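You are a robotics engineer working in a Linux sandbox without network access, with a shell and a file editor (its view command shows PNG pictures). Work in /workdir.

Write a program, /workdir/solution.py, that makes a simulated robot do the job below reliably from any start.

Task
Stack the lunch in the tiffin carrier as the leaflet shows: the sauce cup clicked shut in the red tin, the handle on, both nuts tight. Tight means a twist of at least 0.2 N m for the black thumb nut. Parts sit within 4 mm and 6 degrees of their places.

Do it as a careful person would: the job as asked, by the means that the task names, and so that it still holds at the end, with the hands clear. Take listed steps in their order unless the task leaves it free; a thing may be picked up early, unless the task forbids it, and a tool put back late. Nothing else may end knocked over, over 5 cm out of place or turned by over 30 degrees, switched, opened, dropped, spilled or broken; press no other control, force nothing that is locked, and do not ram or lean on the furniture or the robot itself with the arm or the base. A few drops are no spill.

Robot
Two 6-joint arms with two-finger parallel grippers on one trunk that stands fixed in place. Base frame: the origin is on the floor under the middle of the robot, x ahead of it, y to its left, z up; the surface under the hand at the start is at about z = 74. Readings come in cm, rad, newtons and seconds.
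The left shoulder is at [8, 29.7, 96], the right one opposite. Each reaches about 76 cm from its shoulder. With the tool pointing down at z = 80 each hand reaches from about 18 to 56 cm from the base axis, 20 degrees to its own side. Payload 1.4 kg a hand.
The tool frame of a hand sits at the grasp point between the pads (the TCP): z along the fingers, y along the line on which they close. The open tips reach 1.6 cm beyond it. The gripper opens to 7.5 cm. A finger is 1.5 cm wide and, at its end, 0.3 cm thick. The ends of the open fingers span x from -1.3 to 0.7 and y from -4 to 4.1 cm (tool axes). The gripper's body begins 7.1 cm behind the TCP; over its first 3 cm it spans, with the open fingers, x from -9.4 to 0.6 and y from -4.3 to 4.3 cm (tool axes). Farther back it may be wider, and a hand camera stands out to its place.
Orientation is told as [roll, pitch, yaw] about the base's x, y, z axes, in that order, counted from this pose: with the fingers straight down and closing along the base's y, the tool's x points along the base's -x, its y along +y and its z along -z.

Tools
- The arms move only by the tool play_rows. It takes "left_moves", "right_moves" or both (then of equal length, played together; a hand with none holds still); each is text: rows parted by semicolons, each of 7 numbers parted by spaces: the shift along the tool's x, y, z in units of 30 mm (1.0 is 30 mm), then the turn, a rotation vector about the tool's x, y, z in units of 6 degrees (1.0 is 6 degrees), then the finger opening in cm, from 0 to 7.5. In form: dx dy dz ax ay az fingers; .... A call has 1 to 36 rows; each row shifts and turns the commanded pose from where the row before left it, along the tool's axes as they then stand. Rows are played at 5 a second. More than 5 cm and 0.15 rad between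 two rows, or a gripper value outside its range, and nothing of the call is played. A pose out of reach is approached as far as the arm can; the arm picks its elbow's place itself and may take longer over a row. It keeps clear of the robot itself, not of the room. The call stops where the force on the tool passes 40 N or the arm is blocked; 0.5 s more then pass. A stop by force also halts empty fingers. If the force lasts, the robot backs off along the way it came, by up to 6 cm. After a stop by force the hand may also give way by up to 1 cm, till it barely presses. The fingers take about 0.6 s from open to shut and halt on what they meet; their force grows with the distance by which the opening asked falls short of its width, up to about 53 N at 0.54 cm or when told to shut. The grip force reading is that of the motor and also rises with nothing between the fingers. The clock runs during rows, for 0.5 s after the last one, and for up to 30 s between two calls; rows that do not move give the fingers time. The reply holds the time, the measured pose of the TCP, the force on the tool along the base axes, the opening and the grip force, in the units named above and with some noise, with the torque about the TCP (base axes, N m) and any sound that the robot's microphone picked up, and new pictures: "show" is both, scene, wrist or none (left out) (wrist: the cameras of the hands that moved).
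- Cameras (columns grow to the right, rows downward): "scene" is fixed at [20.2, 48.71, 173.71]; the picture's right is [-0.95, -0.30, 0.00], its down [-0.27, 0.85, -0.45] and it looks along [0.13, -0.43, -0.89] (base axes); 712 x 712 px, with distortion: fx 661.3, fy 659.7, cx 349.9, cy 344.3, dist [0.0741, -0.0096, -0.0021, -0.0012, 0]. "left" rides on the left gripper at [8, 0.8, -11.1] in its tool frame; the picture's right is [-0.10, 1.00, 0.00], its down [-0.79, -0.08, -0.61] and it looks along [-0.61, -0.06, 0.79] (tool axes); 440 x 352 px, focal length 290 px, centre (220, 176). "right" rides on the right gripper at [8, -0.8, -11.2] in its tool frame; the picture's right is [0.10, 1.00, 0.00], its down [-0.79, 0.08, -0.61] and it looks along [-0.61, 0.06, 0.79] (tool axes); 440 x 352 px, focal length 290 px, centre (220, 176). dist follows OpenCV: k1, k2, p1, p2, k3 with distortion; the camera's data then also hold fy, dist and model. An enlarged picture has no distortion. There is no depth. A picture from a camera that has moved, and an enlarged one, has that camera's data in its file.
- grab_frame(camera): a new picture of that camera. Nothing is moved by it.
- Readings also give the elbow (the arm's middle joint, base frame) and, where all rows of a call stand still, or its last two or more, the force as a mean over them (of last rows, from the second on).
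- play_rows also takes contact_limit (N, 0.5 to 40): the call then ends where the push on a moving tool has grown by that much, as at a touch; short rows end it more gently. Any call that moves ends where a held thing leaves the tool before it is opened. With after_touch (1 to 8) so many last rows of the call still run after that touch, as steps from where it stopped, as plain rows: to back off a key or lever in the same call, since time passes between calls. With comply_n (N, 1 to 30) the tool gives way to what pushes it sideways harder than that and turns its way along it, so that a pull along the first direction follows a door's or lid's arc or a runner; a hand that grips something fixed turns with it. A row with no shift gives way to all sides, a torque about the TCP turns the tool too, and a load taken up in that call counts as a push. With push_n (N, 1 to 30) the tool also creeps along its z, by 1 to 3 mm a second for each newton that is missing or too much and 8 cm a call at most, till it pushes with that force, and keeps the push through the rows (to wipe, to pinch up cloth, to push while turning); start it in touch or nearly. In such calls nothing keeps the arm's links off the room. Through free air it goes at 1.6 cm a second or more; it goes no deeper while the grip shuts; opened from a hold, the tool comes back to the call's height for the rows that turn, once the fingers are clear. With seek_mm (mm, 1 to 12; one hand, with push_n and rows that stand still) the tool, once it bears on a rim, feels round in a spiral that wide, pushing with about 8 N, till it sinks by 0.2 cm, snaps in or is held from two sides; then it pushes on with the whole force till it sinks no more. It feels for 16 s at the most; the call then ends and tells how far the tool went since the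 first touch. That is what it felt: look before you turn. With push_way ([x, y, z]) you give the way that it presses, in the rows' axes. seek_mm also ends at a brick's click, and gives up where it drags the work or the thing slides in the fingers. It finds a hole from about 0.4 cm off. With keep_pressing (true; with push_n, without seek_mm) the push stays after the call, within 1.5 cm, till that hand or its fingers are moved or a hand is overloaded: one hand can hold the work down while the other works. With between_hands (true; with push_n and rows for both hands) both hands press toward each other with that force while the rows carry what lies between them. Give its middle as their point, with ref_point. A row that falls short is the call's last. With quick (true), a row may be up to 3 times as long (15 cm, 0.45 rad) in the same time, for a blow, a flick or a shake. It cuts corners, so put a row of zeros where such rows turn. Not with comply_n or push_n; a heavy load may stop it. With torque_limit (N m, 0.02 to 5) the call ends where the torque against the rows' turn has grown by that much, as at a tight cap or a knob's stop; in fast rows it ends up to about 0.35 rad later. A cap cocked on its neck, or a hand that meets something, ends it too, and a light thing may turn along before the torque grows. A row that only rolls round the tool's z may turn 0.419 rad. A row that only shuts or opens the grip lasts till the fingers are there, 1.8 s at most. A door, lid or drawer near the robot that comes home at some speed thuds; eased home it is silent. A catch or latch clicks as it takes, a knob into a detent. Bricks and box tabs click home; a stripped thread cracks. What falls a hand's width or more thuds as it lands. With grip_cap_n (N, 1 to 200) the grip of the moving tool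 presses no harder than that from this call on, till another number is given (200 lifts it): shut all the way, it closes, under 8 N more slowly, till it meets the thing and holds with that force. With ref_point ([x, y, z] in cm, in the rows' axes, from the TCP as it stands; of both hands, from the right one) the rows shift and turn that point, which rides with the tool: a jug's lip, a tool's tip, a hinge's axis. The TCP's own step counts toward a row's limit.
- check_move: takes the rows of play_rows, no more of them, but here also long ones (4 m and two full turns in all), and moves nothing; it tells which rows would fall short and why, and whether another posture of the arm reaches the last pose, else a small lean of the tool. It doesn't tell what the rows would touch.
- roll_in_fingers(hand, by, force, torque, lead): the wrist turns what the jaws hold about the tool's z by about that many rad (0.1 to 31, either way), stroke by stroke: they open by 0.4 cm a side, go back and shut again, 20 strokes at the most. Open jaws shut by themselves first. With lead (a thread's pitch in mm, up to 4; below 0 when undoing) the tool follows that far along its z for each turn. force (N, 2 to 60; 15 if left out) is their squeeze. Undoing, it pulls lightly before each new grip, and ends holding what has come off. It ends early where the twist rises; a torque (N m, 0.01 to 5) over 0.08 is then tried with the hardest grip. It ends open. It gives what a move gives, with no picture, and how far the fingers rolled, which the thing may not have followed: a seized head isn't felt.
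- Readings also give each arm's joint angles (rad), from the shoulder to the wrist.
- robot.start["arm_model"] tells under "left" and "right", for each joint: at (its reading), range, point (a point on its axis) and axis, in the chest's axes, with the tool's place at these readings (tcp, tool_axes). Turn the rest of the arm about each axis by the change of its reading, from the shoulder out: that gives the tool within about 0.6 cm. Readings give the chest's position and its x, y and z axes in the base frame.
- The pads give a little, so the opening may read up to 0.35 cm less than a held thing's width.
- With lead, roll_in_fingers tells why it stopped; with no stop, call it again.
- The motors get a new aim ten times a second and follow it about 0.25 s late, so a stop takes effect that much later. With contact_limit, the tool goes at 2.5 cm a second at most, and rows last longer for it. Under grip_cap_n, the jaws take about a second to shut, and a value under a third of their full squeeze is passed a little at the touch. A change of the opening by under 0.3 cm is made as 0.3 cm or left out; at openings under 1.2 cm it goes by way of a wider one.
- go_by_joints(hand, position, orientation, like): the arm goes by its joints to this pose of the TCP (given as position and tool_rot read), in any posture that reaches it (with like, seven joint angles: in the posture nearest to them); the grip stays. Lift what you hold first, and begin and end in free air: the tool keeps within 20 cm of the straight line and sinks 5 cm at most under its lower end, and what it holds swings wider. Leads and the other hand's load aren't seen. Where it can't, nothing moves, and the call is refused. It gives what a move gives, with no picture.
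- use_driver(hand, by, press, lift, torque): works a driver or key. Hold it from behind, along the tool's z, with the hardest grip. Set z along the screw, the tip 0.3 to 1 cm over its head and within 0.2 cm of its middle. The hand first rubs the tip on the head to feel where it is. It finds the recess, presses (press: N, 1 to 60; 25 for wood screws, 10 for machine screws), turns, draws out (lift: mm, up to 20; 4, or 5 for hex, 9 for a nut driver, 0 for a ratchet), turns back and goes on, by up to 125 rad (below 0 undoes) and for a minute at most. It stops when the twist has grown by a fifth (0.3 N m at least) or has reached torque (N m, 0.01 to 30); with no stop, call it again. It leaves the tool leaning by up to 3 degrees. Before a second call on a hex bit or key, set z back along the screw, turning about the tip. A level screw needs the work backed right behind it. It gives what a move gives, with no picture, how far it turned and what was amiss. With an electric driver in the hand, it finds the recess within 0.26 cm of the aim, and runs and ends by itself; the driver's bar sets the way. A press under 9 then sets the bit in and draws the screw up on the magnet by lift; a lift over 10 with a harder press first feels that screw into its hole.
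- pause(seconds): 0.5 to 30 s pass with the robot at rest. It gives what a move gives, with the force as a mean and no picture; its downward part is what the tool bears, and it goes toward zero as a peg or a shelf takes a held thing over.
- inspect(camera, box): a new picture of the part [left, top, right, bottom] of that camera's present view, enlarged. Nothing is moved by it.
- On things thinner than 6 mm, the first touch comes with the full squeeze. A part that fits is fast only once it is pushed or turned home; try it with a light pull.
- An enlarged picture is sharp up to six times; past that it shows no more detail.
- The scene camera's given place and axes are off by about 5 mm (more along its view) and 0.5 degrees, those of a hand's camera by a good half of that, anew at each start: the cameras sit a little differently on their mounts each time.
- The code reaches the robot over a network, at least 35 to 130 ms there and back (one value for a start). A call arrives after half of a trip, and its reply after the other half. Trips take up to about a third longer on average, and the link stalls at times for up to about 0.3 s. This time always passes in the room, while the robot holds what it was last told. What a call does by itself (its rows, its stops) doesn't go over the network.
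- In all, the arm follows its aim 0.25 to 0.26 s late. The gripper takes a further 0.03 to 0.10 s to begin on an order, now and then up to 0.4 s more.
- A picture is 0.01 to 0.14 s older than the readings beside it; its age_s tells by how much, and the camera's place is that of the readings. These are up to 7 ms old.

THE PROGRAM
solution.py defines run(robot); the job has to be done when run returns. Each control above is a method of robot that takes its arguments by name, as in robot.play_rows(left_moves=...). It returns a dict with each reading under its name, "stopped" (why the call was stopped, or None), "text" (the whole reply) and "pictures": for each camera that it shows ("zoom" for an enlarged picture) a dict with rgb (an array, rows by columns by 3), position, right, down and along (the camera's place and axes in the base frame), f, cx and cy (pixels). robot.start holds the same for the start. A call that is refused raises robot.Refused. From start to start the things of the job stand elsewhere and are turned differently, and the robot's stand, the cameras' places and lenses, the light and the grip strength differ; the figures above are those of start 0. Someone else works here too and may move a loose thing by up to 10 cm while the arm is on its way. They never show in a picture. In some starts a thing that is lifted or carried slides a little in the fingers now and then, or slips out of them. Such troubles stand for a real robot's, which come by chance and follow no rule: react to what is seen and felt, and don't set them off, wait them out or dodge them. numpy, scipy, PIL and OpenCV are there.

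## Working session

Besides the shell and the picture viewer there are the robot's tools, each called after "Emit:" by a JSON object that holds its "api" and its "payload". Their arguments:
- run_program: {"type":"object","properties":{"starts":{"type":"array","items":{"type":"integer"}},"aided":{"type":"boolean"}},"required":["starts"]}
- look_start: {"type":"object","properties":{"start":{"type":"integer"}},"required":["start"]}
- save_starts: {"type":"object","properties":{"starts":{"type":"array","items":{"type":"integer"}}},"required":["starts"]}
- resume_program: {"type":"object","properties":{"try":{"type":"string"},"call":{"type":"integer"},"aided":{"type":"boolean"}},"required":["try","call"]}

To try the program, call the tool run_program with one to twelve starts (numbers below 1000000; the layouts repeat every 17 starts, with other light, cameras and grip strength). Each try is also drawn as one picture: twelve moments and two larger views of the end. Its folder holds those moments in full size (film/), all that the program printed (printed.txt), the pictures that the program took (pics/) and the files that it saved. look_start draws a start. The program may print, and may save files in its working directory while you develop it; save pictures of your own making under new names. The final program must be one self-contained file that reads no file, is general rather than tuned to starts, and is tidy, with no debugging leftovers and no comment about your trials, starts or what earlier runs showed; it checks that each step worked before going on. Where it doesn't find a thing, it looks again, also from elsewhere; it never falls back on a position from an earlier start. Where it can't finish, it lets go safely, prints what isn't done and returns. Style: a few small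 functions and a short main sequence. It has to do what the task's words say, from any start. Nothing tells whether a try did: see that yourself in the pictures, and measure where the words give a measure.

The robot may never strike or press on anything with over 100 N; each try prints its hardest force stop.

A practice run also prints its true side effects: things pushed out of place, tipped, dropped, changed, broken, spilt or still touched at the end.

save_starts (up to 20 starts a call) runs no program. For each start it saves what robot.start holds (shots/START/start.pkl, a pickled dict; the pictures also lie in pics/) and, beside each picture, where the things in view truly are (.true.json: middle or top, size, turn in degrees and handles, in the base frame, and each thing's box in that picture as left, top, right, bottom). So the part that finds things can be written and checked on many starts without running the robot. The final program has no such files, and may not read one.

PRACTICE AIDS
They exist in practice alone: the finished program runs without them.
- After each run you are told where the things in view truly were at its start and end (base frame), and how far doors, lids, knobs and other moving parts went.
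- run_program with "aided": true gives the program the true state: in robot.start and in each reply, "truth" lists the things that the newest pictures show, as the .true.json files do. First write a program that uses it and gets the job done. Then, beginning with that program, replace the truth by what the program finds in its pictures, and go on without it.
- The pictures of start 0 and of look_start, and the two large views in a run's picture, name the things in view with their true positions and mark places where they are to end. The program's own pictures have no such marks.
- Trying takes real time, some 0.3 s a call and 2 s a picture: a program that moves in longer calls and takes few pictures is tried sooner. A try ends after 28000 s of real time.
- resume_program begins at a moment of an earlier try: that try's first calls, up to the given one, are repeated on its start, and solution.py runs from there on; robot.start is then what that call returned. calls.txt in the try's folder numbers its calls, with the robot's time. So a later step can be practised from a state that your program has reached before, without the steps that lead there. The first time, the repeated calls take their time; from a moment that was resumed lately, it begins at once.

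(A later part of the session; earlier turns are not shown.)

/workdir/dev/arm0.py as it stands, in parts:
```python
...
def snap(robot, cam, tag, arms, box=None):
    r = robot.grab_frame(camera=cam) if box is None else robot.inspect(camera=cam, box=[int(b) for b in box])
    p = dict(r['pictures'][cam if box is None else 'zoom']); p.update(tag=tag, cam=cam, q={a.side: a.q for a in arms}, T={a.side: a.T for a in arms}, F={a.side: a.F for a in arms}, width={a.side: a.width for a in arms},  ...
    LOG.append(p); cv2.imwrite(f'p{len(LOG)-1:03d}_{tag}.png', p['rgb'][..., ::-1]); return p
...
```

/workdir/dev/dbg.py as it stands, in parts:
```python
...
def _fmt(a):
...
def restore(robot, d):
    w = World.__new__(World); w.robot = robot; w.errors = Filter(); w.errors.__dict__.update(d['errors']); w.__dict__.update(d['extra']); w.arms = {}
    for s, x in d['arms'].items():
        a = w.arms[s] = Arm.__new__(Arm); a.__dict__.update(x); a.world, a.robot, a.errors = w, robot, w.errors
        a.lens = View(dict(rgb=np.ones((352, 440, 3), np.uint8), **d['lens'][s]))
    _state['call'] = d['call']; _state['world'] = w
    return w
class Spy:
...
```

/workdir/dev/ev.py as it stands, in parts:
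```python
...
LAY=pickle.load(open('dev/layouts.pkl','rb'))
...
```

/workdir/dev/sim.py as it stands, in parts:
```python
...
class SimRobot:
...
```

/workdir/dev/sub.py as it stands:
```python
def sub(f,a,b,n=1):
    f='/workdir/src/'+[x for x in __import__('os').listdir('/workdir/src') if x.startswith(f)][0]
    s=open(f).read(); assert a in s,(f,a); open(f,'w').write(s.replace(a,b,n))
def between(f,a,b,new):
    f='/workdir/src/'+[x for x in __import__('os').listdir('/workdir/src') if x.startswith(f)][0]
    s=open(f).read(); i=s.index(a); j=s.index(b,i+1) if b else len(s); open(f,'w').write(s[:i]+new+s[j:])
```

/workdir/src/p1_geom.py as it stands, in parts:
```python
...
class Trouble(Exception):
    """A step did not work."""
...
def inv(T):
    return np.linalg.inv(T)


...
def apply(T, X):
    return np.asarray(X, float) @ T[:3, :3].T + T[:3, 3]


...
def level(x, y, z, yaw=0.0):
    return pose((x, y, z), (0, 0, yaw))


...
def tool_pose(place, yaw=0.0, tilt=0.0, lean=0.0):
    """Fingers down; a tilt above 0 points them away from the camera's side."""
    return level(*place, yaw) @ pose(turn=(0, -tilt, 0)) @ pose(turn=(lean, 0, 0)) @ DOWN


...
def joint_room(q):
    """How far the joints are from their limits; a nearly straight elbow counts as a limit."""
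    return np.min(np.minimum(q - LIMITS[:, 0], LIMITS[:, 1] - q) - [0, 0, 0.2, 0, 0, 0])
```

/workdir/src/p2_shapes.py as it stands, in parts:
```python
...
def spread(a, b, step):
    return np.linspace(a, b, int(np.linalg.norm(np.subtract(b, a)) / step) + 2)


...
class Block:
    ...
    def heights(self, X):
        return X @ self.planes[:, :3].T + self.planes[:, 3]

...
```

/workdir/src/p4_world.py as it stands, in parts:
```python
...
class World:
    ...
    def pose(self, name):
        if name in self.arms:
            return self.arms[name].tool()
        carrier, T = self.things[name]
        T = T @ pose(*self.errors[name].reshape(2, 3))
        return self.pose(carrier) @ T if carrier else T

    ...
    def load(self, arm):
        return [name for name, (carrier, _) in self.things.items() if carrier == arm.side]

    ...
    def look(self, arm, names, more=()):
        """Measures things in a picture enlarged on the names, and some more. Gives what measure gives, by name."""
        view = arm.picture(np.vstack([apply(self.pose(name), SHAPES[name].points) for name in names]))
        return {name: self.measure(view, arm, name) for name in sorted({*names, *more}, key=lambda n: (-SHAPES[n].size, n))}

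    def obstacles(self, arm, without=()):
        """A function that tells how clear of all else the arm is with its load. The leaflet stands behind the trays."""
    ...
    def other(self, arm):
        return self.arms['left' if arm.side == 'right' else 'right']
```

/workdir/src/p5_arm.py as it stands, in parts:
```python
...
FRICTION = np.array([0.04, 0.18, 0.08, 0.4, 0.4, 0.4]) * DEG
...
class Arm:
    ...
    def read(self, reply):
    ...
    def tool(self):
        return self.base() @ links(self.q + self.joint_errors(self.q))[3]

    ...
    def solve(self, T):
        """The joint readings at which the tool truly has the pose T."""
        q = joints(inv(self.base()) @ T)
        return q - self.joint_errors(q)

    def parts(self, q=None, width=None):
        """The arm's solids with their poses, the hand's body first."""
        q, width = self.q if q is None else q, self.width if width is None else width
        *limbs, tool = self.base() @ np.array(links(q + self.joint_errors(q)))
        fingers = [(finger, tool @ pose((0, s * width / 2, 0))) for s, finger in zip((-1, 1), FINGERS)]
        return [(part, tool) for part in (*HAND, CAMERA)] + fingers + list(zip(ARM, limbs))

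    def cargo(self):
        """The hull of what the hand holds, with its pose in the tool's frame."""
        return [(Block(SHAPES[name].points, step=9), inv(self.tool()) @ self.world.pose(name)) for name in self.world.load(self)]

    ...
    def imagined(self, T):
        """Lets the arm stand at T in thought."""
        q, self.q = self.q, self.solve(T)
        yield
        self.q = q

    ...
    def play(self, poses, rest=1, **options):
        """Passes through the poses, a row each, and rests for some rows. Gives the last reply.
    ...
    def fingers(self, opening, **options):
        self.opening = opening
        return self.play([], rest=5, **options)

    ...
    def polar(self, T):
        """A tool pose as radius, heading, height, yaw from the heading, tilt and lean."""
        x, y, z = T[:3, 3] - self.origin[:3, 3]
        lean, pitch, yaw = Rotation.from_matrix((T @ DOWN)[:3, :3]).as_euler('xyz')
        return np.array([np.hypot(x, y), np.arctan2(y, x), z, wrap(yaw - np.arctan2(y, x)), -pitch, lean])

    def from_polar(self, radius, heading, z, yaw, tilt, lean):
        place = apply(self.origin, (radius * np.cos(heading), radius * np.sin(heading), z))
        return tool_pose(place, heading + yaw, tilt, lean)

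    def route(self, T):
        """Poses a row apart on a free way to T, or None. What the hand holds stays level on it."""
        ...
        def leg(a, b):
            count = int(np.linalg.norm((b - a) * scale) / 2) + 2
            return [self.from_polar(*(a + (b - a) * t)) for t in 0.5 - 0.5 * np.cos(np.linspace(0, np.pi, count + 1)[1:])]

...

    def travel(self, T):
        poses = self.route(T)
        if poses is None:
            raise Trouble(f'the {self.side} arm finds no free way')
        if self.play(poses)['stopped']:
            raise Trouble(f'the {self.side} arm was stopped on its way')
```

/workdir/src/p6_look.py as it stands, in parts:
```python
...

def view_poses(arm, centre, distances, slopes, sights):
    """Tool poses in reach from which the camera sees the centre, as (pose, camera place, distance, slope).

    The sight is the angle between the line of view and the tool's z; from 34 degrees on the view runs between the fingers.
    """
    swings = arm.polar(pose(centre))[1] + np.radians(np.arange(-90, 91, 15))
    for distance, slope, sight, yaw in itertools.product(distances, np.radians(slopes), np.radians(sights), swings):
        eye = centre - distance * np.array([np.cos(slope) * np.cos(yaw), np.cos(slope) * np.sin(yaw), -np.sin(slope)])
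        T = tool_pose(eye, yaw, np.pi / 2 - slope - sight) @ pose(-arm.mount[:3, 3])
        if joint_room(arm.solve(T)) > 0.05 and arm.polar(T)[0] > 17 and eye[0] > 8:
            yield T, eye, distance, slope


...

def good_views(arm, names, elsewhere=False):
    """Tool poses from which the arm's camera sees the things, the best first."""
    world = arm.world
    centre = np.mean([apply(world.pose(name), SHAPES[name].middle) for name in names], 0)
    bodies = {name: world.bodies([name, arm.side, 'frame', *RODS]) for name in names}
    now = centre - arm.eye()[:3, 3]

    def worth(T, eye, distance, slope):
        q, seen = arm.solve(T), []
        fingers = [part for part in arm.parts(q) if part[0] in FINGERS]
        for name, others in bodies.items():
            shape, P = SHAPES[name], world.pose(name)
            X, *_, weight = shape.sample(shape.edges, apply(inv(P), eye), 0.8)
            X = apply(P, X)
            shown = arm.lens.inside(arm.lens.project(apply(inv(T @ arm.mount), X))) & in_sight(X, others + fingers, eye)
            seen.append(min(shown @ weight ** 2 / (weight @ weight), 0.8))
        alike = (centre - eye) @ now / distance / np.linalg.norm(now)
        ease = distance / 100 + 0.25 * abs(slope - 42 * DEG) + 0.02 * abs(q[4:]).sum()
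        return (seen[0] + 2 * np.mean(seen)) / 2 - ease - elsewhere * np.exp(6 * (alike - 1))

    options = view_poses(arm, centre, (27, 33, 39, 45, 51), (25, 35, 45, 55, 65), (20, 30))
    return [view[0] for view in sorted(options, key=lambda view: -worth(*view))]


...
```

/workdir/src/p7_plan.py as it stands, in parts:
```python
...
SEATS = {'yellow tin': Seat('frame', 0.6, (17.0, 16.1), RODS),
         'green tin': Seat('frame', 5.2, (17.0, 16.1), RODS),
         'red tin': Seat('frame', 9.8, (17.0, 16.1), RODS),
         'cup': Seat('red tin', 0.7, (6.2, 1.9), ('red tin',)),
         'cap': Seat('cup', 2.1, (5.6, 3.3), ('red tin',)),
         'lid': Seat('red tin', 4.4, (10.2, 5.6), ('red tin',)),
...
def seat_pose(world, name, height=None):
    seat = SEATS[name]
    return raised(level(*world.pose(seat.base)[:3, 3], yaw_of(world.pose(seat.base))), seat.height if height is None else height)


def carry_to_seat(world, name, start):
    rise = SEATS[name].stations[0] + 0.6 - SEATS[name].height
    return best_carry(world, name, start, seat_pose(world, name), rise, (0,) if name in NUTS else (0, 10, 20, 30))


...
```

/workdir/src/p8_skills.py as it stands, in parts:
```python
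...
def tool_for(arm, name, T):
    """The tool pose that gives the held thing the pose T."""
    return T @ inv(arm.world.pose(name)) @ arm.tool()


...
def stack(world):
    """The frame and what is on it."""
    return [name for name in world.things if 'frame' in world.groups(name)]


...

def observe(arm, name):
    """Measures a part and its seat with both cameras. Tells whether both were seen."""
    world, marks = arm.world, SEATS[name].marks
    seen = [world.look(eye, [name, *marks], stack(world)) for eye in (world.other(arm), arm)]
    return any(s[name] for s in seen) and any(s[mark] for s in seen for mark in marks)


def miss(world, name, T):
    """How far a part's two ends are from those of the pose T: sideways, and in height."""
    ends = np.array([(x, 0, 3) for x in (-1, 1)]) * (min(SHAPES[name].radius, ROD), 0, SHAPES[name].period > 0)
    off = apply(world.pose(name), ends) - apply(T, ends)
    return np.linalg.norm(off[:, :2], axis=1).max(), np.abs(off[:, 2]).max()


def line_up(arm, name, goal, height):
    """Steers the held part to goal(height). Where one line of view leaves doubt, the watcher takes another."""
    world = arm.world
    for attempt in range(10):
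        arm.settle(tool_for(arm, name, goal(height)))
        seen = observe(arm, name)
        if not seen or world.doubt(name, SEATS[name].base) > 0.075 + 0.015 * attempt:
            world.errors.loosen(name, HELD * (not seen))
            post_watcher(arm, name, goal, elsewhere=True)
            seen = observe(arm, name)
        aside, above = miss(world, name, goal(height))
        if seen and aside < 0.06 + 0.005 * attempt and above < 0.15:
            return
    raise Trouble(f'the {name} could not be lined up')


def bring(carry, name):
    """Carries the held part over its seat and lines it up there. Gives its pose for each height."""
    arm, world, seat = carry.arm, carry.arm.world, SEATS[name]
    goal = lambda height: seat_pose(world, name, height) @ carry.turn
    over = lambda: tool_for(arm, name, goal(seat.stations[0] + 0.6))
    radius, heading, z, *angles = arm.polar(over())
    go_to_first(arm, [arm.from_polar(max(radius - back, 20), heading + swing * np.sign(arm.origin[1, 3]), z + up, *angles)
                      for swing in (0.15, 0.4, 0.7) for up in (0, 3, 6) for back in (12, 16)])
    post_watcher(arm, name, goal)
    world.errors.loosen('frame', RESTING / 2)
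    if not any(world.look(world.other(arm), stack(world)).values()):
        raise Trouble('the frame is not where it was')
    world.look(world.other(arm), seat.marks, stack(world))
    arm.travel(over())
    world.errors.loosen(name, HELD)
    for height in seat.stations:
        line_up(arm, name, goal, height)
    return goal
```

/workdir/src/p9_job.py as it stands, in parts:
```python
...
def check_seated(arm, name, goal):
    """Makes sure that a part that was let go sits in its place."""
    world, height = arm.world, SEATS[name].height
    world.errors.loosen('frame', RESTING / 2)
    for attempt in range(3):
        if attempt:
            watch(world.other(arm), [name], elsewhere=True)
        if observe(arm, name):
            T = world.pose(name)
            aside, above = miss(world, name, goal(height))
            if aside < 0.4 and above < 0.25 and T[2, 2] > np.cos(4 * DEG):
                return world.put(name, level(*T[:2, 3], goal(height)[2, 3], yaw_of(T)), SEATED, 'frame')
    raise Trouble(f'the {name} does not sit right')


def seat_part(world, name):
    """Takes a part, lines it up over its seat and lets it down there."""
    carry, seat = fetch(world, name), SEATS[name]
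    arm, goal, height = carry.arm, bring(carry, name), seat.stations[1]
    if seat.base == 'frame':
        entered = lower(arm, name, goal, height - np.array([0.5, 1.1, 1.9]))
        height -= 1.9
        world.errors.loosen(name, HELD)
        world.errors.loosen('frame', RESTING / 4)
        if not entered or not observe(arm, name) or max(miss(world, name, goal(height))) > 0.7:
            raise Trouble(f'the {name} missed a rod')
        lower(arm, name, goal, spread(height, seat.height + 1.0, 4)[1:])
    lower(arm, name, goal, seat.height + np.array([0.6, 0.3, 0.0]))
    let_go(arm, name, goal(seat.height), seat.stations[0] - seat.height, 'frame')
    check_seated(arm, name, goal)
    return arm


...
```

```bash
cd /workdir && cat dev/dbg.py dev/exp9.py dev/sim.py dev/sims.sh dev/sub.py dev/show.py dev/ev.py dev/lib.py; tail -30 /tmp/sim0.txt
```

```text
import pickle, time, base64, zlib, traceback
FITS = []; _state = dict(n=0, call=0); _logf = []
def log(*a): _logf.append(f"{_state['call']:4d} " + ' '.join(str(x) for x in a))
np.set_printoptions(precision=2, suppress=True, linewidth=200)
_view0 = Arm.view
def _view(self, picture):
    v = _view0(self, picture); v.picture = picture; _state['n'] += 1; v.n = _state['n']; v.side = self.side; return v
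Arm.view = _view
_fit0 = View.fit
def _fit(self, shape, T, S):
    r = _fit0(self, shape, T, S); self.last = r
    if r[3] > 0.2: FITS.append(dict(n=self.n, call=_state['call'], side=self.side, pic=self.picture, name=self.name, T=T, S=S, r=r, bodies=self.tags, world=self.eye @ T @ pose(r[0][:3], r[0][3:]), mode=_state.get('mode')))
    return r
View.fit = _fit
_ALL = [*FINGERS, *HAND, CAMERA, *ARM, *SHAPES.values()]
_aim0 = World.aim
def _aim(self, view, arm, name):
    _aim0(self, view, arm, name); view.name = name; view.eye = arm.eye()
    view.tags = [([i for i, b in enumerate(_ALL) if b is body][0], T.astype(np.float32)) for body, T in view.bodies]
World.aim = _aim
_meas0 = World.measure
def _meas(self, view, arm, name):
    _state['mode'] = 'measure'; r = _meas0(self, view, arm, name); _state['mode'] = 'search'
    if r is not None: FITS[-1]['ok'] = r; log(f'    see {arm.side[0]}#{view.n} {name} {r} hits {view.last[2]:.2f} share {view.last[3]:.2f} x {view.last[0][:3]} {np.degrees(view.last[0][3:]).round(1)}')
    return r
World.measure = _meas
_move0 = Arm.move
def _move(self, T, *a, **k):
    s = self.tool(); r = _move0(self, T, *a, **k); e = self.tool()
    log(f'   move {self.side[0]} by {T[:3,3]-s[:3,3]} err {e[:3,3]-T[:3,3]} {np.degrees(twist(inv(T)@e)[3:]).round(1)} F {r[self.side+"_wrist_force"]} w {self.width}'); return r
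Arm.move = _move
def _fmt(a):
    if isinstance(a, (str, int, bool)) or a is None: return str(a)
    if isinstance(a, (float, np.floating)): return f'{a:.3f}'
    if isinstance(a, np.bool_): return str(a)
    if isinstance(a, Arm): return a.side
    if isinstance(a, Carry): return f'Carry({a.cost:.1f} {a.arm and a.arm.side} tilt {np.degrees(np.arccos(-a.grasp[2,2])) if a.arm else 0:.0f})'
    if isinstance(a, np.ndarray) and a.shape == (4, 4): return f'{a[:3,3]}/{np.degrees(yaw_of(a)):.0f}'
    if isinstance(a, np.ndarray): return str(a)
    if isinstance(a, (tuple, list)) and len(a) < 5: return '(' + ','.join(map(_fmt, a)) + ')'
    return '.'
def _trace(name, before=False):
    f = globals().get(name)
    if not f: return
    def g(*a, **k):
        args = ' '.join(x for x in map(_fmt, a) if x != '.')
        if before: log(f'> {name} {args}')
        try: r = f(*a, **k)
        except Trouble as e:
            if not getattr(e, 'told', 0): log(f'TROUBLE in {name}: {e}'); e.told = 1; _state.get('world') and checkpoint(_state['world'], 'trouble%d' % _state['call'])
            raise
        if not before: log(f'  {name} {args} -> {_fmt(r)}')
        return r
    globals()[name] = g
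for _n in 'take lift let_go move_frame set_down fetch post_watcher line_up find seat_part press_cap screw_on recover check_seated'.split(): _trace(_n, True)
for _n in 'lower miss observe carry_to_seat relay watch'.split(): _trace(_n)
_doubt0 = World.doubt
def _doubt(self, a, b):
    r = _doubt0(self, a, b); log(f'  doubt {r:.3f}'); return r
World.doubt = _doubt
def dump():
    open('log.txt', 'w').write('\n'.join(_logf) + '\n'); pickle.dump(FITS, open('fits.pkl', 'wb'))
def checkpoint(w, tag):
    arms = {s: {k: v for k, v in a.__dict__.items() if k not in ('world', 'robot', 'errors', 'lens')} for s, a in w.arms.items()}
    lens = {s: dict(f=a.lens.f, cx=a.lens.centre[0] + .5, cy=a.lens.centre[1] + .5) for s, a in w.arms.items()}
    extra = {k: v for k, v in w.__dict__.items() if k not in ('robot', 'errors', 'arms')}
    pickle.dump(dict(call=_state['call'], errors=w.errors.__dict__, arms=arms, lens=lens, extra=extra), open(f'cp_{tag}.pkl', 'wb')); log('CHECKPOINT', tag)
def restore(robot, d):
    w = World.__new__(World); w.robot = robot; w.errors = Filter(); w.errors.__dict__.update(d['errors']); w.__dict__.update(d['extra']); w.arms = {}
    for s, x in d['arms'].items():
        a = w.arms[s] = Arm.__new__(Arm); a.__dict__.update(x); a.world, a.robot, a.errors = w, robot, w.errors
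        a.lens = View(dict(rgb=np.ones((352, 440, 3), np.uint8), **d['lens'][s]))
    _state['call'] = d['call']; _state['world'] = w
    return w
class Spy:
    def __init__(s, robot): s.robot = robot; s.start = robot.start; s.Refused = robot.Refused
    def __getattr__(s, k):
        f = getattr(s.robot, k)
        def g(**a):
            r = f(**a); _state['call'] += 1
            snd = r.get('sound') or [l for l in r['text'].split('\n') if 'sound' in l.lower() or 'heard' in l.lower()]
            if r.get('stopped') or snd: log('  !!', k, r.get('stopped'), snd)
            if k in ('roll_in_fingers',) or 'push_n' in a or 'torque_limit' in a: log('  TEXT', {x: y for x, y in a.items() if 'moves' not in x}, r['text'].replace('\n', ' | '))
            s.last = r
            return r
        return g
def tell(spy, *names):
    r = spy.grab_frame(camera='scene')
    log('TRUTH', [(t['name'], t['centre'], t['foot_top_z'], t['yaw'], t.get('tilt')) for t in r.get('truth') or [] if any(n in t['name'] for n in names)])
def guarded(f):
    t = time.process_time()
    try: f()
    except Trouble as e: print('TROUBLE', e)
    except Exception: print(traceback.format_exc()[-700:])
    finally:
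        dump(); print('cpu', round(time.process_time() - t), 'calls', _state['call'])
def run(robot):
    spy=Spy(robot); w=World(spy); _state['world']=w
    def go():
        survey(w); move_frame(w); tell(spy,'frame'); log('frame est',_fmt(w.pose('frame')))
        for n in list(SEATS)[:7]:
            checkpoint(w,n.split()[0])
            arm=seat_part(w,n); log('rel',_fmt(inv(w.pose('frame'))@w.pose(n)))
            if n=='cap': press_cap(arm)
        checkpoint(w,'nuts'); n='first nut'
        carry=fetch(w,n); goal=bring(carry,n); checkpoint(w,'over_'+carry.arm.side)
    guarded(go)
"""offline kinematic simulator: ideal motion, ideal fits"""
exec(open('/workdir/dev/ev.py').read())
class SimRobot:
    class Refused(Exception): pass
    def __init__(s,k):
        s.start=pickle.load(open(f'shots/{k}/start.pkl','rb')); s.T={}; s.w={}; s.mount={}; s.clock=0
        for d in ('left','right'):
            s.T[d]=pose(s.start[d+'_position'],Rotation.from_euler('xyz',s.start[d+'_tool_rot']).as_rotvec())@DOWN; s.w[d]=7.5; p=s.start['pictures'][d]
            s.mount[d]=inv(s.T[d])@pose(p['position'],Rotation.from_matrix(np.c_[p['right'],p['down'],p['along']]).as_rotvec())
    def reply(s):
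        r=dict(stopped=None,text='heard: snap. twist rose')
        for d in s.T: r.update({d+'_position':s.T[d][:3,3],d+'_tool_rot':Rotation.from_matrix((s.T[d]@DOWN)[:3,:3]).as_euler('xyz'),d+'_grip_width':s.w[d],d+'_wrist_force':[0,0,0],d+'_torque':[0,0,0]})
        return r
    def play_rows(s,**a):
        for d in s.T:
            for row in a.get(d+'_moves','').split(';') if d+'_moves' in a else ():
                v=np.array(row.split(),float); st=np.linalg.norm(v[:3])*3,np.linalg.norm(v[3:6])*6*DEG
                if st[0]>5 or st[1]>(.419 if np.abs(v[:5]).max()<1e-3 else .15): print('ROW TOO LONG',st)
                s.T[d]=s.T[d]@pose(v[:3]*3,v[3:6]*6*DEG); s.clock+=.2
                if v[6]==0 and s.w[d]>0:
                    w=s.world; tip=apply(w.arms[d].tool(),(0,0,.7)); near=lambda n:np.linalg.norm(apply(w.pose(n),SHAPES[n].points)-tip,axis=1).min()
                    if not w.load(w.arms[d]):
                        n=min([n for n in w.things if n in GRIPS],key=lambda n:near(n)-GRIPS[n].width/2); s.w[d]=GRIPS[n].width if near(n)<GRIPS[n].width/2+.8 else 0
                else: s.w[d]=v[6] if v[6] else s.w[d]
        s.clock+=.7; return s.reply()
    def roll_in_fingers(s,**a): return s.reply()
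    def pause(s,**a): return s.reply()
    def pic(s,d,box=(0,0,440,352)):
        C=s.T[d]@s.mount[d]; k=min(440/(box[2]-box[0]),9)
        return dict(rgb=BLANK,position=C[:3,3],right=C[:3,0],down=C[:3,1],along=C[:3,2],f=290*k,cx=(220-box[0])*k,cy=(176-box[1])*k)
    def grab_frame(s,camera): return dict(pictures={camera:s.pic(camera)} if camera!='scene' else {},text='')
    def inspect(s,camera,box): return dict(pictures=dict(zoom=s.pic(camera,box)),text='')
BLANK=np.ones((352,440,3),np.uint8)
def _init(self,p): self.rgb,self.f,self.centre,self.size,self.bodies=p['rgb'],p['f'],np.array([p['cx'],p['cy']])-.5,np.array([440,352]),[]
View.__init__=_init
def _ideal(self,shape,T,S):
    X,u,normal,sign,weight,share=self.points(shape,T)
    if len(X)<12: return np.zeros(6),S,0.,0.
    blur=np.hypot(.5,.025*self.f/np.linalg.norm(T[:3,3])); J=np.einsum('ni,nik->nk',normal,self.motion(T,X)); w=.7*weight*min(1,40/len(X))/blur**2
    return np.zeros(6),np.linalg.inv(np.linalg.inv(S)+J.T@(J*w[:,None])),1.,share
View.fit=_ideal
exec(open('/workdir/dev/dbg.py').read())
def _survey(w):
    for a in w.arms.values(): park(a)
    for n,T in LAY[w.layout].items(): w.put(n,T,FOUND)
    for side,tray in (('right','brown tray'),('left','grey tray'),('right','frame')):
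        a=w.arms[side]; park(w.other(a)); overlook(a,w.pose(tray)[:3,3]); w.look(a,list(w.things))
survey=_survey
def mk(k):
    r=SimRobot(k); w=World(Spy(r)); r.world=w; w.layout=k; _logf.clear(); FITS.clear(); _state.update(n=0,call=0); return w
if __name__=='__main__':
  for k in map(int,sys.argv[1:]):
    w=mk(k); t=time.time(); msg='ok'
    try:
        survey(w); move_frame(w)
        for n in SEATS:
            if n in NUTS and 'screw_on' in globals(): screw_on(w,n)
            elif n in NUTS:
                c=fetch(w,n); g=bring(c,n); lower(c.arm,n,g,[-.3]); let_go(c.arm,n,g(-.3),2,'frame')
            else:
                a=seat_part(w,n)
                if n=='cap': press_cap(a)
    except Trouble as e: msg=str(e); os.chdir('/tmp'); checkpoint(w,f'sim{k}'); os.chdir('/workdir')
    open(f'/tmp/sim{k}.txt','w').write('\n'.join(_logf)); out=[]
    for l in _logf:
        if '> fetch' in l: out.append(l.split()[3][:3]+':')
        if 'doubt' in l: out.append('%d'%(100*float(l.split()[-1])))
        if '> post_w' in l: out.append('w')
        if 'relay' in l: out.append('R')
    print(k,msg,' '.join(out).replace(': ',':'),'calls',_state['call'],'t',round(time.time()-t),flush=True)
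#!/bin/bash
export OMP_NUM_THREADS=1; cd /workdir; A=(); B=(); i=0
for k in ${@:-$(seq 0 16)}; do if ((i++%2)); then B+=($k); else A+=($k); fi; done
python3 dev/sim.py ${A[@]} > /tmp/o1 2>&1 & python3 dev/sim.py ${B[@]} > /tmp/o2 2>&1; wait; cat /tmp/o1 /tmp/o2 | sort -n
def sub(f,a,b,n=1):
    f='/workdir/src/'+[x for x in __import__('os').listdir('/workdir/src') if x.startswith(f)][0]
    s=open(f).read(); assert a in s,(f,a); open(f,'w').write(s.replace(a,b,n))
def between(f,a,b,new):
    f='/workdir/src/'+[x for x in __import__('os').listdir('/workdir/src') if x.startswith(f)][0]
    s=open(f).read(); i=s.index(a); j=s.index(b,i+1) if b else len(s); open(f,'w').write(s[:i]+new+s[j:])
exec(open('/workdir/dev/ev.py').read())
def pics(d,ns,scale=1,cols=3,out='/tmp/f.png',names=None):
    F=load(d); ims=[]
    for n in ns:
        fs=[f for f in F if f['n']==n and f['mode']=='measure' and (not names or f['name'] in names)]
        if not fs: continue
        v=fview(fs[0]); im=cv2.resize(np.clip(v.rgb[...,::-1]*(100/v.rgb.mean()),0,255).astype(np.uint8),(440*scale,352*scale),interpolation=cv2.INTER_CUBIC); k=440*scale/v.rgb.shape[1]
        for i,f in enumerate(fs):
            v=fview(f); x=f['r'][0]
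            for u in v.points(SHAPES[f['name']],f['T']@pose(x[:3],x[3:]),spacing=7)[1]: cv2.circle(im,tuple((((u+.5)*k-.5)*16).astype(int)),10,(0,255,0) if f.get('ok') else (0,0,255) if f.get('ok') is not None else (255,128,0),-1,cv2.LINE_AA,4)
            cv2.putText(im,f"{f['side'][0]}#{n} {f['name']} {f['r'][2]:.2f} {f['r'][3]:.2f}",(2,12+12*i),0,.4,(0,255,255),1)
        ims.append(im)
    ims+=[ims[0]*0]*(-len(ims)%cols); cv2.imwrite(out,np.vstack([np.hstack(ims[i:i+cols]) for i in range(0,len(ims),cols)]))
if __name__=='__main__': pics('runs/'+sys.argv[1],[int(a) for a in sys.argv[4:]],int(sys.argv[2]),int(sys.argv[3]))
exec(open('/workdir/dev/lib.py').read())
LAY=pickle.load(open('dev/layouts.pkl','rb'))
LAY[11]['grey tray']=level(50.1,14,74,-np.pi/2)
ALL=[*FINGERS,*HAND,CAMERA,*ARM,*SHAPES.values()]
def load(d): return pickle.load(open(d+'/fits.pkl','rb'))
def fview(f):
    v=View(f['pic']); v.bodies=[(ALL[i],T.astype(float)) for i,T in f['bodies']]; return v
def fdraw(f,scale=1,r=None):
    v=fview(f); r=r or f['r']; x=r[0]
    im=cv2.resize(np.clip(v.rgb[...,::-1]*(100/v.rgb.mean()),0,255).astype(np.uint8),None,fx=scale,fy=scale,interpolation=cv2.INTER_CUBIC)
    for T,c in ((f['T'],(0,0,255)),(f['T']@pose(x[:3],x[3:]),(0,255,0))):
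        for u in v.points(SHAPES[f['name']],T,spacing=7)[1]: cv2.circle(im,tuple((((u+.5)*scale-.5)*16).astype(int)),12,c,-1,cv2.LINE_AA,4)
    cv2.putText(im,f"{f['side'][0]}#{f['n']} {f['name']} {r[2]:.2f} {r[3]:.2f} {f.get('ok')}",(2,im.shape[0]-6),0,.5,(0,255,255),1); return im
import sys,glob,pickle,json,time,os
sys.path.insert(0,'/workdir')
from mont import mont
for _f in sorted(glob.glob('/workdir/src/p*.py')): exec(compile(open(_f).read(),_f,'exec'))
exec(open('/workdir/dev/truth.py').read())
np.set_printoptions(precision=2,suppress=True,linewidth=160)
class Fake:
    def __init__(s,start): s.start=start
 116   !! play_rows None ['heard: snap. twist rose']
 116    move l by [-0.14 -0.1   0.16] err [-0.14 -0.1   0.16] [ 0.7 -0.5  0.8] F [0, 0, 0] w 0.33
 117   !! play_rows None ['heard: snap. twist rose']
 117    move l by [ 0.14  0.1  -0.16] err [ 0.14  0.11 -0.16] [-0.7  0.4 -0.8] F [0, 0, 0] w 0.33
 118   !! play_rows None ['heard: snap. twist rose']
 118    move l by [-0.14 -0.11  0.16] err [-0.14 -0.1   0.16] [ 0.7 -0.5  0.8] F [0, 0, 0] w 0.33
 119     see r#32 frame True hits 1.00 share 0.17 x [0. 0. 0.] [0. 0. 0.]
 119     see r#32 yellow tin True hits 1.00 share 0.61 x [0. 0. 0.] [0. 0. 0.]
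 119     see r#32 first rod True hits 1.00 share 1.00 x [0. 0. 0.] [0. 0. 0.]
 120     see l#33 yellow tin True hits 1.00 share 0.64 x [0. 0. 0.] [0. 0. 0.]
 120   observe left yellow tin -> True
 120   doubt 0.074
 120   miss yellow tin [33. -4. 91.]/-60 -> (0.353,0.149)
 121   !! play_rows None ['heard: snap. twist rose']
 121    move l by [ 0.14  0.1  -0.16] err [ 0.14  0.11 -0.16] [-0.7  0.4 -0.8] F [0, 0, 0] w 0.33
 122   !! play_rows None ['heard: snap. twist rose']
 122    move l by [-0.14 -0.11  0.16] err [-0.14 -0.11  0.16] [ 0.7 -0.5  0.8] F [0, 0, 0] w 0.33
 123   !! play_rows None ['heard: snap. twist rose']
 123    move l by [ 0.14  0.11 -0.16] err [ 0.14  0.1  -0.16] [-0.7  0.4 -0.8] F [0, 0, 0] w 0.33
 124   !! play_rows None ['heard: snap. twist rose']
 124    move l by [-0.14 -0.1   0.16] err [-0.14 -0.1   0.16] [ 0.7 -0.5  0.8] F [0, 0, 0] w 0.33
 125     see r#34 frame True hits 1.00 share 0.17 x [0. 0. 0.] [0. 0. 0.]
 125     see r#34 yellow tin True hits 1.00 share 0.61 x [0. 0. 0.] [0. 0. 0.]
 125     see r#34 first rod True hits 1.00 share 1.00 x [0. 0. 0.] [0. 0. 0.]
 126     see l#35 yellow tin True hits 1.00 share 0.64 x [0. 0. 0.] [0. 0. 0.]
 126   observe left yellow tin -> True
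 126   doubt 0.073
 126   miss yellow tin [33. -4. 91.]/-60 -> (0.353,0.149)
 126 TROUBLE in line_up: the yellow tin could not be lined up
 126 CHECKPOINT sim0
```

```bash
cd /workdir && python3 - <<'E'
s=open('dev/sim.py').read()
s=s.replace('class SimRobot:','FRICTION=FRICTION*0\nclass SimRobot:',1)
s=s.replace("text='heard: snap. twist rose')","text='snap. twist rose')")
open('dev/sim.py','w').write(s)
E
time dev/sims.sh
```

```text
0 the handle missed a rod yel:w 12 w 9 w gre:w 10 w 8 w red:w 10 w 5 cup:w 3 3 cap:w 3 2 lid:w 4 3 han:w 6 6 calls 295 t 33
ROW TOO LONG (np.float64(0.9335611013747306), np.float64(0.1507545594702622))
ROW TOO LONG (np.float64(0.9573585221848709), np.float64(0.1507545594702622))
ROW TOO LONG (np.float64(0.9584887323281375), np.float64(0.15283848259714344))
1 the yellow tin missed a rod yel:w 17 w 4 calls 60 t 7
2 the red tin missed a rod yel:w 10 w 5 gre:w 6 5 red:w 9 w 5 calls 144 t 21
3 the yellow tin missed a rod yel:w 10 w 6 calls 59 t 10
4 the frame is not where it was yel:w 9 w 5 gre:w calls 86 t 14
5 the red tin missed a rod yel:w 10 w 5 gre:w 10 w 4 red:w 9 w 5 calls 147 t 30
6 the yellow tin missed a rod yel:w 17 w 5 calls 59 t 6
7 the red tin missed a rod yel:w 14 w 4 gre:w 10 w 7 w red:w 8 w 4 calls 148 t 22
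8 the handle missed a rod yel:w 13 w 8 w gre:w 10 w 7 w red:w 10 w 5 cup:w 3 3 cap:w 3 2 lid:w 4 3 han:w 6 6 calls 294 t 34
9 the handle missed a rod yel:w 11 w 8 w gre:w 10 w 7 red:w 7 6 cup:w 3 3 cap:w 3 2 lid:w 4 3 han:w 15 w 3 calls 292 t 34
10 the yellow tin missed a rod yel:w 12 w 5 calls 60 t 6
11 the right arm finds no free way yel: calls 38 t 11
12 the yellow tin missed a rod yel:w 17 w 4 calls 59 t 8
13 the frame is not where it was yel:w 11 w 6 gre:w calls 86 t 12
14 the frame is not where it was yel:w calls 41 t 4
15 the handle missed a rod yel:w 12 w 9 w gre:w 10 w 8 w red:w 10 w 5 cup:w 3 3 cap:w 3 2 lid:w 4 3 han:w 6 6 calls 295 t 31
16 the yellow tin missed a rod yel:w 17 w 4 calls 59 t 7
real	2m36.006s
user	4m48.843s
sys	0m0.187s
```

```bash
cd /workdir && grep -v "^ *[0-9]* *move" /tmp/sim14.txt | tail -12; echo; grep -v "^ *[0-9]* *move" /tmp/sim4.txt | tail -8; echo; grep -v "^ *[0-9]* *move" /tmp/sim11.txt | tail -8; echo;  grep -v "^ *[0-9]* *move" /tmp/sim0.txt | tail -22
```

```text
  27     see r#6 frame True hits 1.00 share 0.90 x [0. 0. 0.] [0. 0. 0.]
  27 > seat_part yellow tin
  27 > fetch yellow tin
  27   carry_to_seat yellow tin [40.5 19.4 74.4]/-93 -> Carry(1.7 left tilt 30)
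  27 > take left yellow tin [ 0.71 -5.35  5.04]/-165
  32     see l#7 yellow tin True hits 1.00 share 0.66 x [0. 0. 0.] [0. 0. 0.]
  34     see l#8 yellow tin True hits 1.00 share 0.55 x [0. 0. 0.] [0. 0. 0.]
  37 > lift left yellow tin 4
  39     see l#9 yellow tin True hits 1.00 share 0.50 x [0. 0. 0.] [0. 0. 0.]
  40 > post_watcher left yellow tin
  41 TROUBLE in seat_part: the frame is not where it was
  41 CHECKPOINT sim14

  71 > take left green tin [-1.98 -5.01  5.06]/165
  77     see l#22 green tin True hits 1.00 share 0.70 x [0. 0. 0.] [0. 0. 0.]
  79     see l#23 green tin True hits 1.00 share 0.72 x [0. 0. 0.] [0. 0. 0.]
  82 > lift left green tin 4
  84     see l#24 green tin True hits 1.00 share 0.67 x [0. 0. 0.] [0. 0. 0.]
  85 > post_watcher left green tin
  86 TROUBLE in seat_part: the frame is not where it was
  86 CHECKPOINT sim4

  27   carry_to_seat yellow tin [43.  10.1 74.4]/-90 -> Carry(1.6 right tilt 10)
  27 > take right yellow tin [ 1.88 -5.03  5.03]/15
  31     see r#7 yellow tin True hits 1.00 share 0.73 x [0. 0. 0.] [0. 0. 0.]
  33     see r#8 yellow tin True hits 1.00 share 0.75 x [0. 0. 0.] [0. 0. 0.]
  36 > lift right yellow tin 4
  38     see r#9 yellow tin True hits 1.00 share 0.67 x [0. 0. 0.] [0. 0. 0.]
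  38 TROUBLE in seat_part: the right arm finds no free way
  38 CHECKPOINT sim11

 287     see r#95 lid True hits 1.00 share 0.68 x [0. 0. 0.] [0. 0. 0.]
 287   observe right handle -> True
 287   doubt 0.067
 287   miss handle [33.  -4.  94.4]/-60 -> (0.000,0.000)
 287 > line_up right handle 19.550
 289     see l#96 handle True hits 1.00 share 0.92 x [0. 0. 0.] [0. 0. 0.]
 289     see l#96 lid True hits 1.00 share 0.76 x [0. 0. 0.] [0. 0. 0.]
 289     see l#96 first rod True hits 1.00 share 0.69 x [0. 0. 0.] [0. 0. 0.]
 289     see l#96 second rod True hits 1.00 share 0.75 x [0. 0. 0.] [0. 0. 0.]
 290     see r#97 handle True hits 1.00 share 0.27 x [0. 0. 0.] [0. 0. 0.]
 290     see r#97 lid True hits 1.00 share 0.68 x [0. 0. 0.] [0. 0. 0.]
 290   observe right handle -> True
 290   doubt 0.061
 290   miss handle [33.   -4.   93.55]/-60 -> (0.000,0.000)
 293   lower right handle [19.05 18.45 17.65] -> True
 294     see l#98 handle True hits 1.00 share 0.91 x [0. 0. 0.] [0. 0. 0.]
 294     see l#98 lid True hits 1.00 share 0.68 x [0. 0. 0.] [0. 0. 0.]
 295     see r#99 handle True hits 1.00 share 0.27 x [0. 0. 0.] [0. 0. 0.]
 295     see r#99 lid True hits 1.00 share 0.70 x [0. 0. 0.] [0. 0. 0.]
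 295   observe right handle -> False
 295 TROUBLE in seat_part: the handle missed a rod
 295 CHECKPOINT sim0
```

```bash
cd /workdir && cat > /tmp/d.py <<'E'
__name__='x'
exec(open('/workdir/dev/sim.py').read())
for k,name in ((14,'yellow tin'),(4,'green tin'),(11,'yellow tin')):
    r=SimRobot(k); w=restore(Spy(r),pickle.load(open(f'/tmp/cp_sim{k}.pkl','rb'))); r.world=w
    for s,a in w.arms.items(): r.T[s]=a.reading; r.w[s]=a.width; print(k,s,a.tool()[:3,3],a.polar(a.tool()),w.load(a))
    print('frame',_fmt(w.pose('frame')))
    arm=[a for a in w.arms.values() if w.load(a)][0]; watcher=w.other(arm)
    carry=carry_to_seat(w,name,LAY[k][name]); print(_fmt(carry))
    goal=lambda h: seat_pose(w,name,h)@carry.turn; seat=SEATS[name]
    way = [tool_for(arm, name, goal(height)) for height in spread(seat.stations[0], seat.height, 4)]
    print('over',way[0][:3,3],arm.polar(way[0]))
    with arm.imagined(way[0]): views=good_views(watcher,[name,*seat.marks])
    arm.planned=[part for T in way for part in arm.parts(arm.solve(T))]
    cl=w.obstacles(watcher); c=np.array([cl(watcher.solve(T),7.5) for T in views]); print(len(views),(c>1.5).sum(),'now',cl(watcher.q,7.5))
    for T,x in [(T,x) for T,x in zip(views,c) if x>1.5][:7]: print('  ',watcher.polar(T),round(x,1),bool(watcher.route(T)))
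    arm.planned=[]
E
python3 /tmp/d.py
```

```text
14 left [31.38 -0.57 96.64] [39.71 -0.88  0.63  0.24  0.52 -0.  ] ['yellow tin']
14 right [ 20.31 -48.03 102.01] [23.   -0.9   6.   -0.    0.09 -0.  ] []
frame [ 37. -11.  74.]/-60
Carry(1.7 left tilt 30)
over [ 32.72 -14.29  96.04] [51.71 -1.03  0.03  0.24  0.52  0.  ]
89 0 now 6.0
4 left [27.02  1.31 96.66] [35.58 -0.94  0.66  0.04  0.35  0.  ] ['green tin']
4 right [ 20.29 -48.01 102.  ] [23.   -0.9   6.   -0.    0.09 -0.  ] []
frame [ 33. -10.  74.]/-45
Carry(1.4 left tilt 20)
over [ 28.06 -12.14  96.06] [47.58 -1.09  0.06  0.04  0.35 -0.  ]
76 0 now 6.0
11 left [ 20.31  48.   101.99] [23.    0.9   6.    0.    0.09 -0.  ] []
11 right [37.97  8.22 83.43] [ 49.83   0.87 -12.56   0.96   0.17   0.  ] ['yellow tin']
frame [ 38. -17.  74.]/-60
Carry(1.6 right tilt 10)
over [ 41.42 -12.85  96.03] [39.35  0.45  0.04 -1.24  0.17  0.  ]
80 3 now 6.0
   [28.   -1.   20.93  0.03  0.61 -0.  ] 1.5 True
   [23.56 -1.01 13.23  0.04  0.61 -0.  ] 3.4 True
   [24.16 -1.01 15.55  0.04  0.79 -0.  ] 3.9 True
```

```bash
cd /workdir && cat >> /tmp/d.py <<'E'
    if k==11: continue
    arm.planned=[part for T in way for part in arm.parts(arm.solve(T))]
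    for i in np.argsort(-c)[:8]:
        T=views[i]; out=[]
        for nm,parts in (('now',arm.parts()),('plan',arm.planned)):
            best=min((body.heights(apply(inv(B)@P,b2.points)).max(1).min(),ii,jj%8) for ii,(body,B) in enumerate(watcher.parts(watcher.solve(T),7.5)) for jj,(b2,P) in enumerate(parts))
            out.append((nm,round(best[0],1),best[1:]))
        print(i,T[:3,3],watcher.polar(T),round(c[i],1),out)
    arm.planned=[]
E
python3 /tmp/d.py | grep -v "^  "
```

```text
14 left [31.38 -0.57 96.64] [39.71 -0.88  0.63  0.24  0.52 -0.  ] ['yellow tin']
14 right [ 20.31 -48.03 102.01] [23.   -0.9   6.   -0.    0.09 -0.  ] []
frame [ 37. -11.  74.]/-60
Carry(1.7 left tilt 30)
over [ 32.72 -14.29  96.04] [51.71 -1.03  0.03  0.24  0.52  0.  ]
89 0 now 6.0
8 [ 20.42 -20.23 110.1 ] [17.41  0.6  14.09 -0.05  0.61  0.  ] 0.9 [('now', np.float64(8.3), (7, 7)), ('plan', np.float64(3.4), (0, 6))]
14 [ 23.37 -24.21 110.1 ] [18.3   0.32 14.09  0.49  0.61 -0.  ] 0.8 [('now', np.float64(9.7), (0, 7)), ('plan', np.float64(3.3), (0, 7))]
3 [ 22.66 -18.85 104.01] [20.04  0.59  8.   -0.04  0.79  0.  ] 0.3 [('now', np.float64(8.0), (0, 7)), ('plan', np.float64(2.8), (0, 6))]
53 [ 22.69 -24.92 107.92] [17.44  0.3  11.91  0.52  0.44  0.  ] -0.1 [('now', np.float64(8.9), (4, 7)), ('plan', np.float64(2.4), (0, 7))]
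31 [ 32.41 -26.7  104.01] [26.61  0.12  8.    1.21  0.79 -0.  ] -0.3 [('now', np.float64(11.6), (0, 7)), ('plan', np.float64(2.2), (0, 7))]
6 [ 25.18 -22.3  104.01] [20.66  0.38  8.    0.43  0.79  0.  ] -0.4 [('now', np.float64(9.2), (0, 7)), ('plan', np.float64(2.1), (0, 7))]
23 [ 22.15 -19.16 101.68] [19.45  0.59  5.67 -0.04  0.61 -0.  ] -0.6 [('now', np.float64(6.0), (4, 7)), ('plan', np.float64(1.8), (4, 6))]
26 [ 28.5  -24.97 104.01] [23.05  0.22  8.    0.85  0.79  0.  ] -0.6 [('now', np.float64(10.4), (0, 7)), ('plan', np.float64(1.9), (0, 7))]
4 left [27.02  1.31 96.66] [35.58 -0.94  0.66  0.04  0.35  0.  ] ['green tin']
4 right [ 20.29 -48.01 102.  ] [23.   -0.9   6.   -0.    0.09 -0.  ] []
frame [ 33. -10.  74.]/-45
Carry(1.4 left tilt 20)
over [ 28.06 -12.14  96.06] [47.58 -1.09  0.06  0.04  0.35 -0.  ]
76 0 now 6.0
4 [ 19.38 -19.08 103.94] [17.27  0.68  7.94 -0.05  0.79 -0.  ] 0.8 [('now', np.float64(9.1), (0, 7)), ('plan', np.float64(3.3), (0, 7))]
5 [ 22.2  -22.3  103.94] [17.94  0.44  7.94  0.46  0.79  0.  ] 0.0 [('now', np.float64(9.9), (0, 7)), ('plan', np.float64(2.5), (0, 7))]
14 [ 25.75 -24.67 103.94] [20.46  0.26  7.94  0.9   0.79  0.  ] -0.3 [('now', np.float64(10.8), (0, 7)), ('plan', np.float64(2.2), (3, 7))]
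29 [ 21.83 -22.77 101.62] [17.4   0.43  5.62  0.47  0.61  0.  ] -1.2 [('now', np.float64(8.9), (0, 0)), ('plan', np.float64(1.2), (3, 7))]
67 [ 29.71 -26.64 101.62] [23.95  0.14  5.62  1.28  0.61  0.  ] -1.4 [('now', np.float64(12.0), (0, 0)), ('plan', np.float64(1.1), (0, 7))]
64 [ 25.51 -25.22 101.62] [20.09  0.24  5.62  0.92  0.61  0.  ] -1.5 [('now', np.float64(10.4), (0, 0)), ('plan', np.float64(1.0), (0, 7))]
3 [ 21.21 -17.73 106.6 ] [19.55  0.68 10.6  -0.04  0.61  0.  ] -2.3 [('now', np.float64(6.2), (0, 7)), ('plan', np.float64(0.2), (3, 7))]
26 [ 26.66 -22.59 106.6 ] [21.95  0.34 10.6   0.82  0.61  0.  ] -2.9 [('now', np.float64(8.2), (0, 7)), ('plan', np.float64(-0.4), (0, 7))]
11 left [ 20.31  48.   101.99] [23.    0.9   6.    0.    0.09 -0.  ] []
11 right [37.97  8.22 83.43] [ 49.83   0.87 -12.56   0.96   0.17   0.  ] ['yellow tin']
frame [ 38. -17.  74.]/-60
Carry(1.6 right tilt 10)
over [ 41.42 -12.85  96.03] [39.35  0.45  0.04 -1.24  0.17  0.  ]
80 3 now 6.0
```

```bash
cd /workdir && cat > /tmp/e.py <<'E'
exec(open('/workdir/dev/sub.py').read())
sub('p5',"""            count = int(np.linalg.norm((b - a) * scale) / 2) + 2
""","""            d = b - a
            count = int(max(np.linalg.norm(d * scale) / 2, 12.5 * (abs(d[1] + d[3]) + abs(d[4:]).sum()))) + 2
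""")
sub('p5',"return [self.from_polar(*(a + (b - a) * t)) for t in","return [self.from_polar(*(a + d * t)) for t in")
between('p5',"    def travel(self, T):",None,'''    def follow(self, poses):
        if self.play(poses)['stopped']:
            raise Trouble(f'the {self.side} arm was stopped on its way')

    def travel(self, T):
        for _ in range(4):
            if poses := self.route(T):
                return self.follow(poses)
        raise Trouble(f'the {self.side} arm finds no free way')


''')
between('p6',"def view_poses(","def good_views(",'''def view_poses(arm, centre, distances, slopes, sights, rolls=(0,)):
    """Tool poses in reach from which the camera sees the centre, as (pose, camera place, distance, slope).

    The sight is the angle between the line of view and the tool's z; from 34 degrees on the view runs between the fingers.
    """
    swings = arm.polar(pose(centre))[1] + np.radians(np.arange(-90, 91, 15))
    for distance, slope, yaw in itertools.product(distances, np.radians(slopes), swings):
        ray = level(*centre, yaw) @ pose(turn=(0, slope, 0)) @ pose((-distance, 0, 0))
        eye = ray[:3, 3]
        for sight, roll in itertools.product(np.radians(sights), np.radians(rolls)) if eye[0] > 8 else ():
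            T = ray @ pose(turn=(roll, 0, 0)) @ tool_pose((0, 0, 0), 0, np.pi / 2 - sight) @ pose(-arm.mount[:3, 3])
            if arm.distance(T[:3, 3]) > 17 and joint_room(arm.solve(T)) > 0.05:
                yield T, eye, distance, slope


def go_to_first(arm, poses):
    """Travels to the first of the poses to which there is a free way. Tells whether there was one."""
    clearance, load = arm.world.obstacles(arm), arm.cargo()
    free = (T for T in poses if joint_room(arm.solve(T)) > 0.04 and clearance(arm.solve(T), arm.width, load) > 1.5)
    way = next(filter(None, map(arm.route, itertools.islice(free, 6))), None)
    if way:
        arm.follow(way)
    return bool(way)


''')
sub('p6',"(25, 35, 45, 55, 65), (20, 30))","(25, 35, 45, 55, 65), (20, 30), (-60, -30, 0, 30, 60))")
between('p8',"def observe(","def miss(",'''def observe(arm, name):
    """Measures a part and the stack with both cameras. Tells whether the part was seen, and whether the stack was."""
    world = arm.world
    looks = [world.look(eye, [name, *SEATS[name].marks], stack(world)) for eye in (world.other(arm), arm)]
    seen = {thing for look in looks for thing in look if look[thing]}
    return name in seen, bool(seen - {name})


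''')
sub('p8',"""        seen = observe(arm, name)
        if not seen or""","""        seen = all(observe(arm, name))
        if not seen or""")
sub('p8',"""            seen = observe(arm, name)
        aside""","""            seen = all(observe(arm, name))
        aside""")
sub('p8',"""    if not any(world.look(world.other(arm), stack(world)).values()):
""","""    seen = set(world.look(world.other(arm), stack(world)).values())
    if False in seen and True not in seen:
""")
sub('p9',"        if observe(arm, name):","        if all(observe(arm, name)):")
sub('p9',"not observe(arm, name) or","not observe(arm, name)[0] or")
E
python3 /tmp/e.py; time dev/sims.sh
```

```text
Still running in the background as job /tmp/bash_jobs.1000/0841ba89c186 (pid 3703).
```

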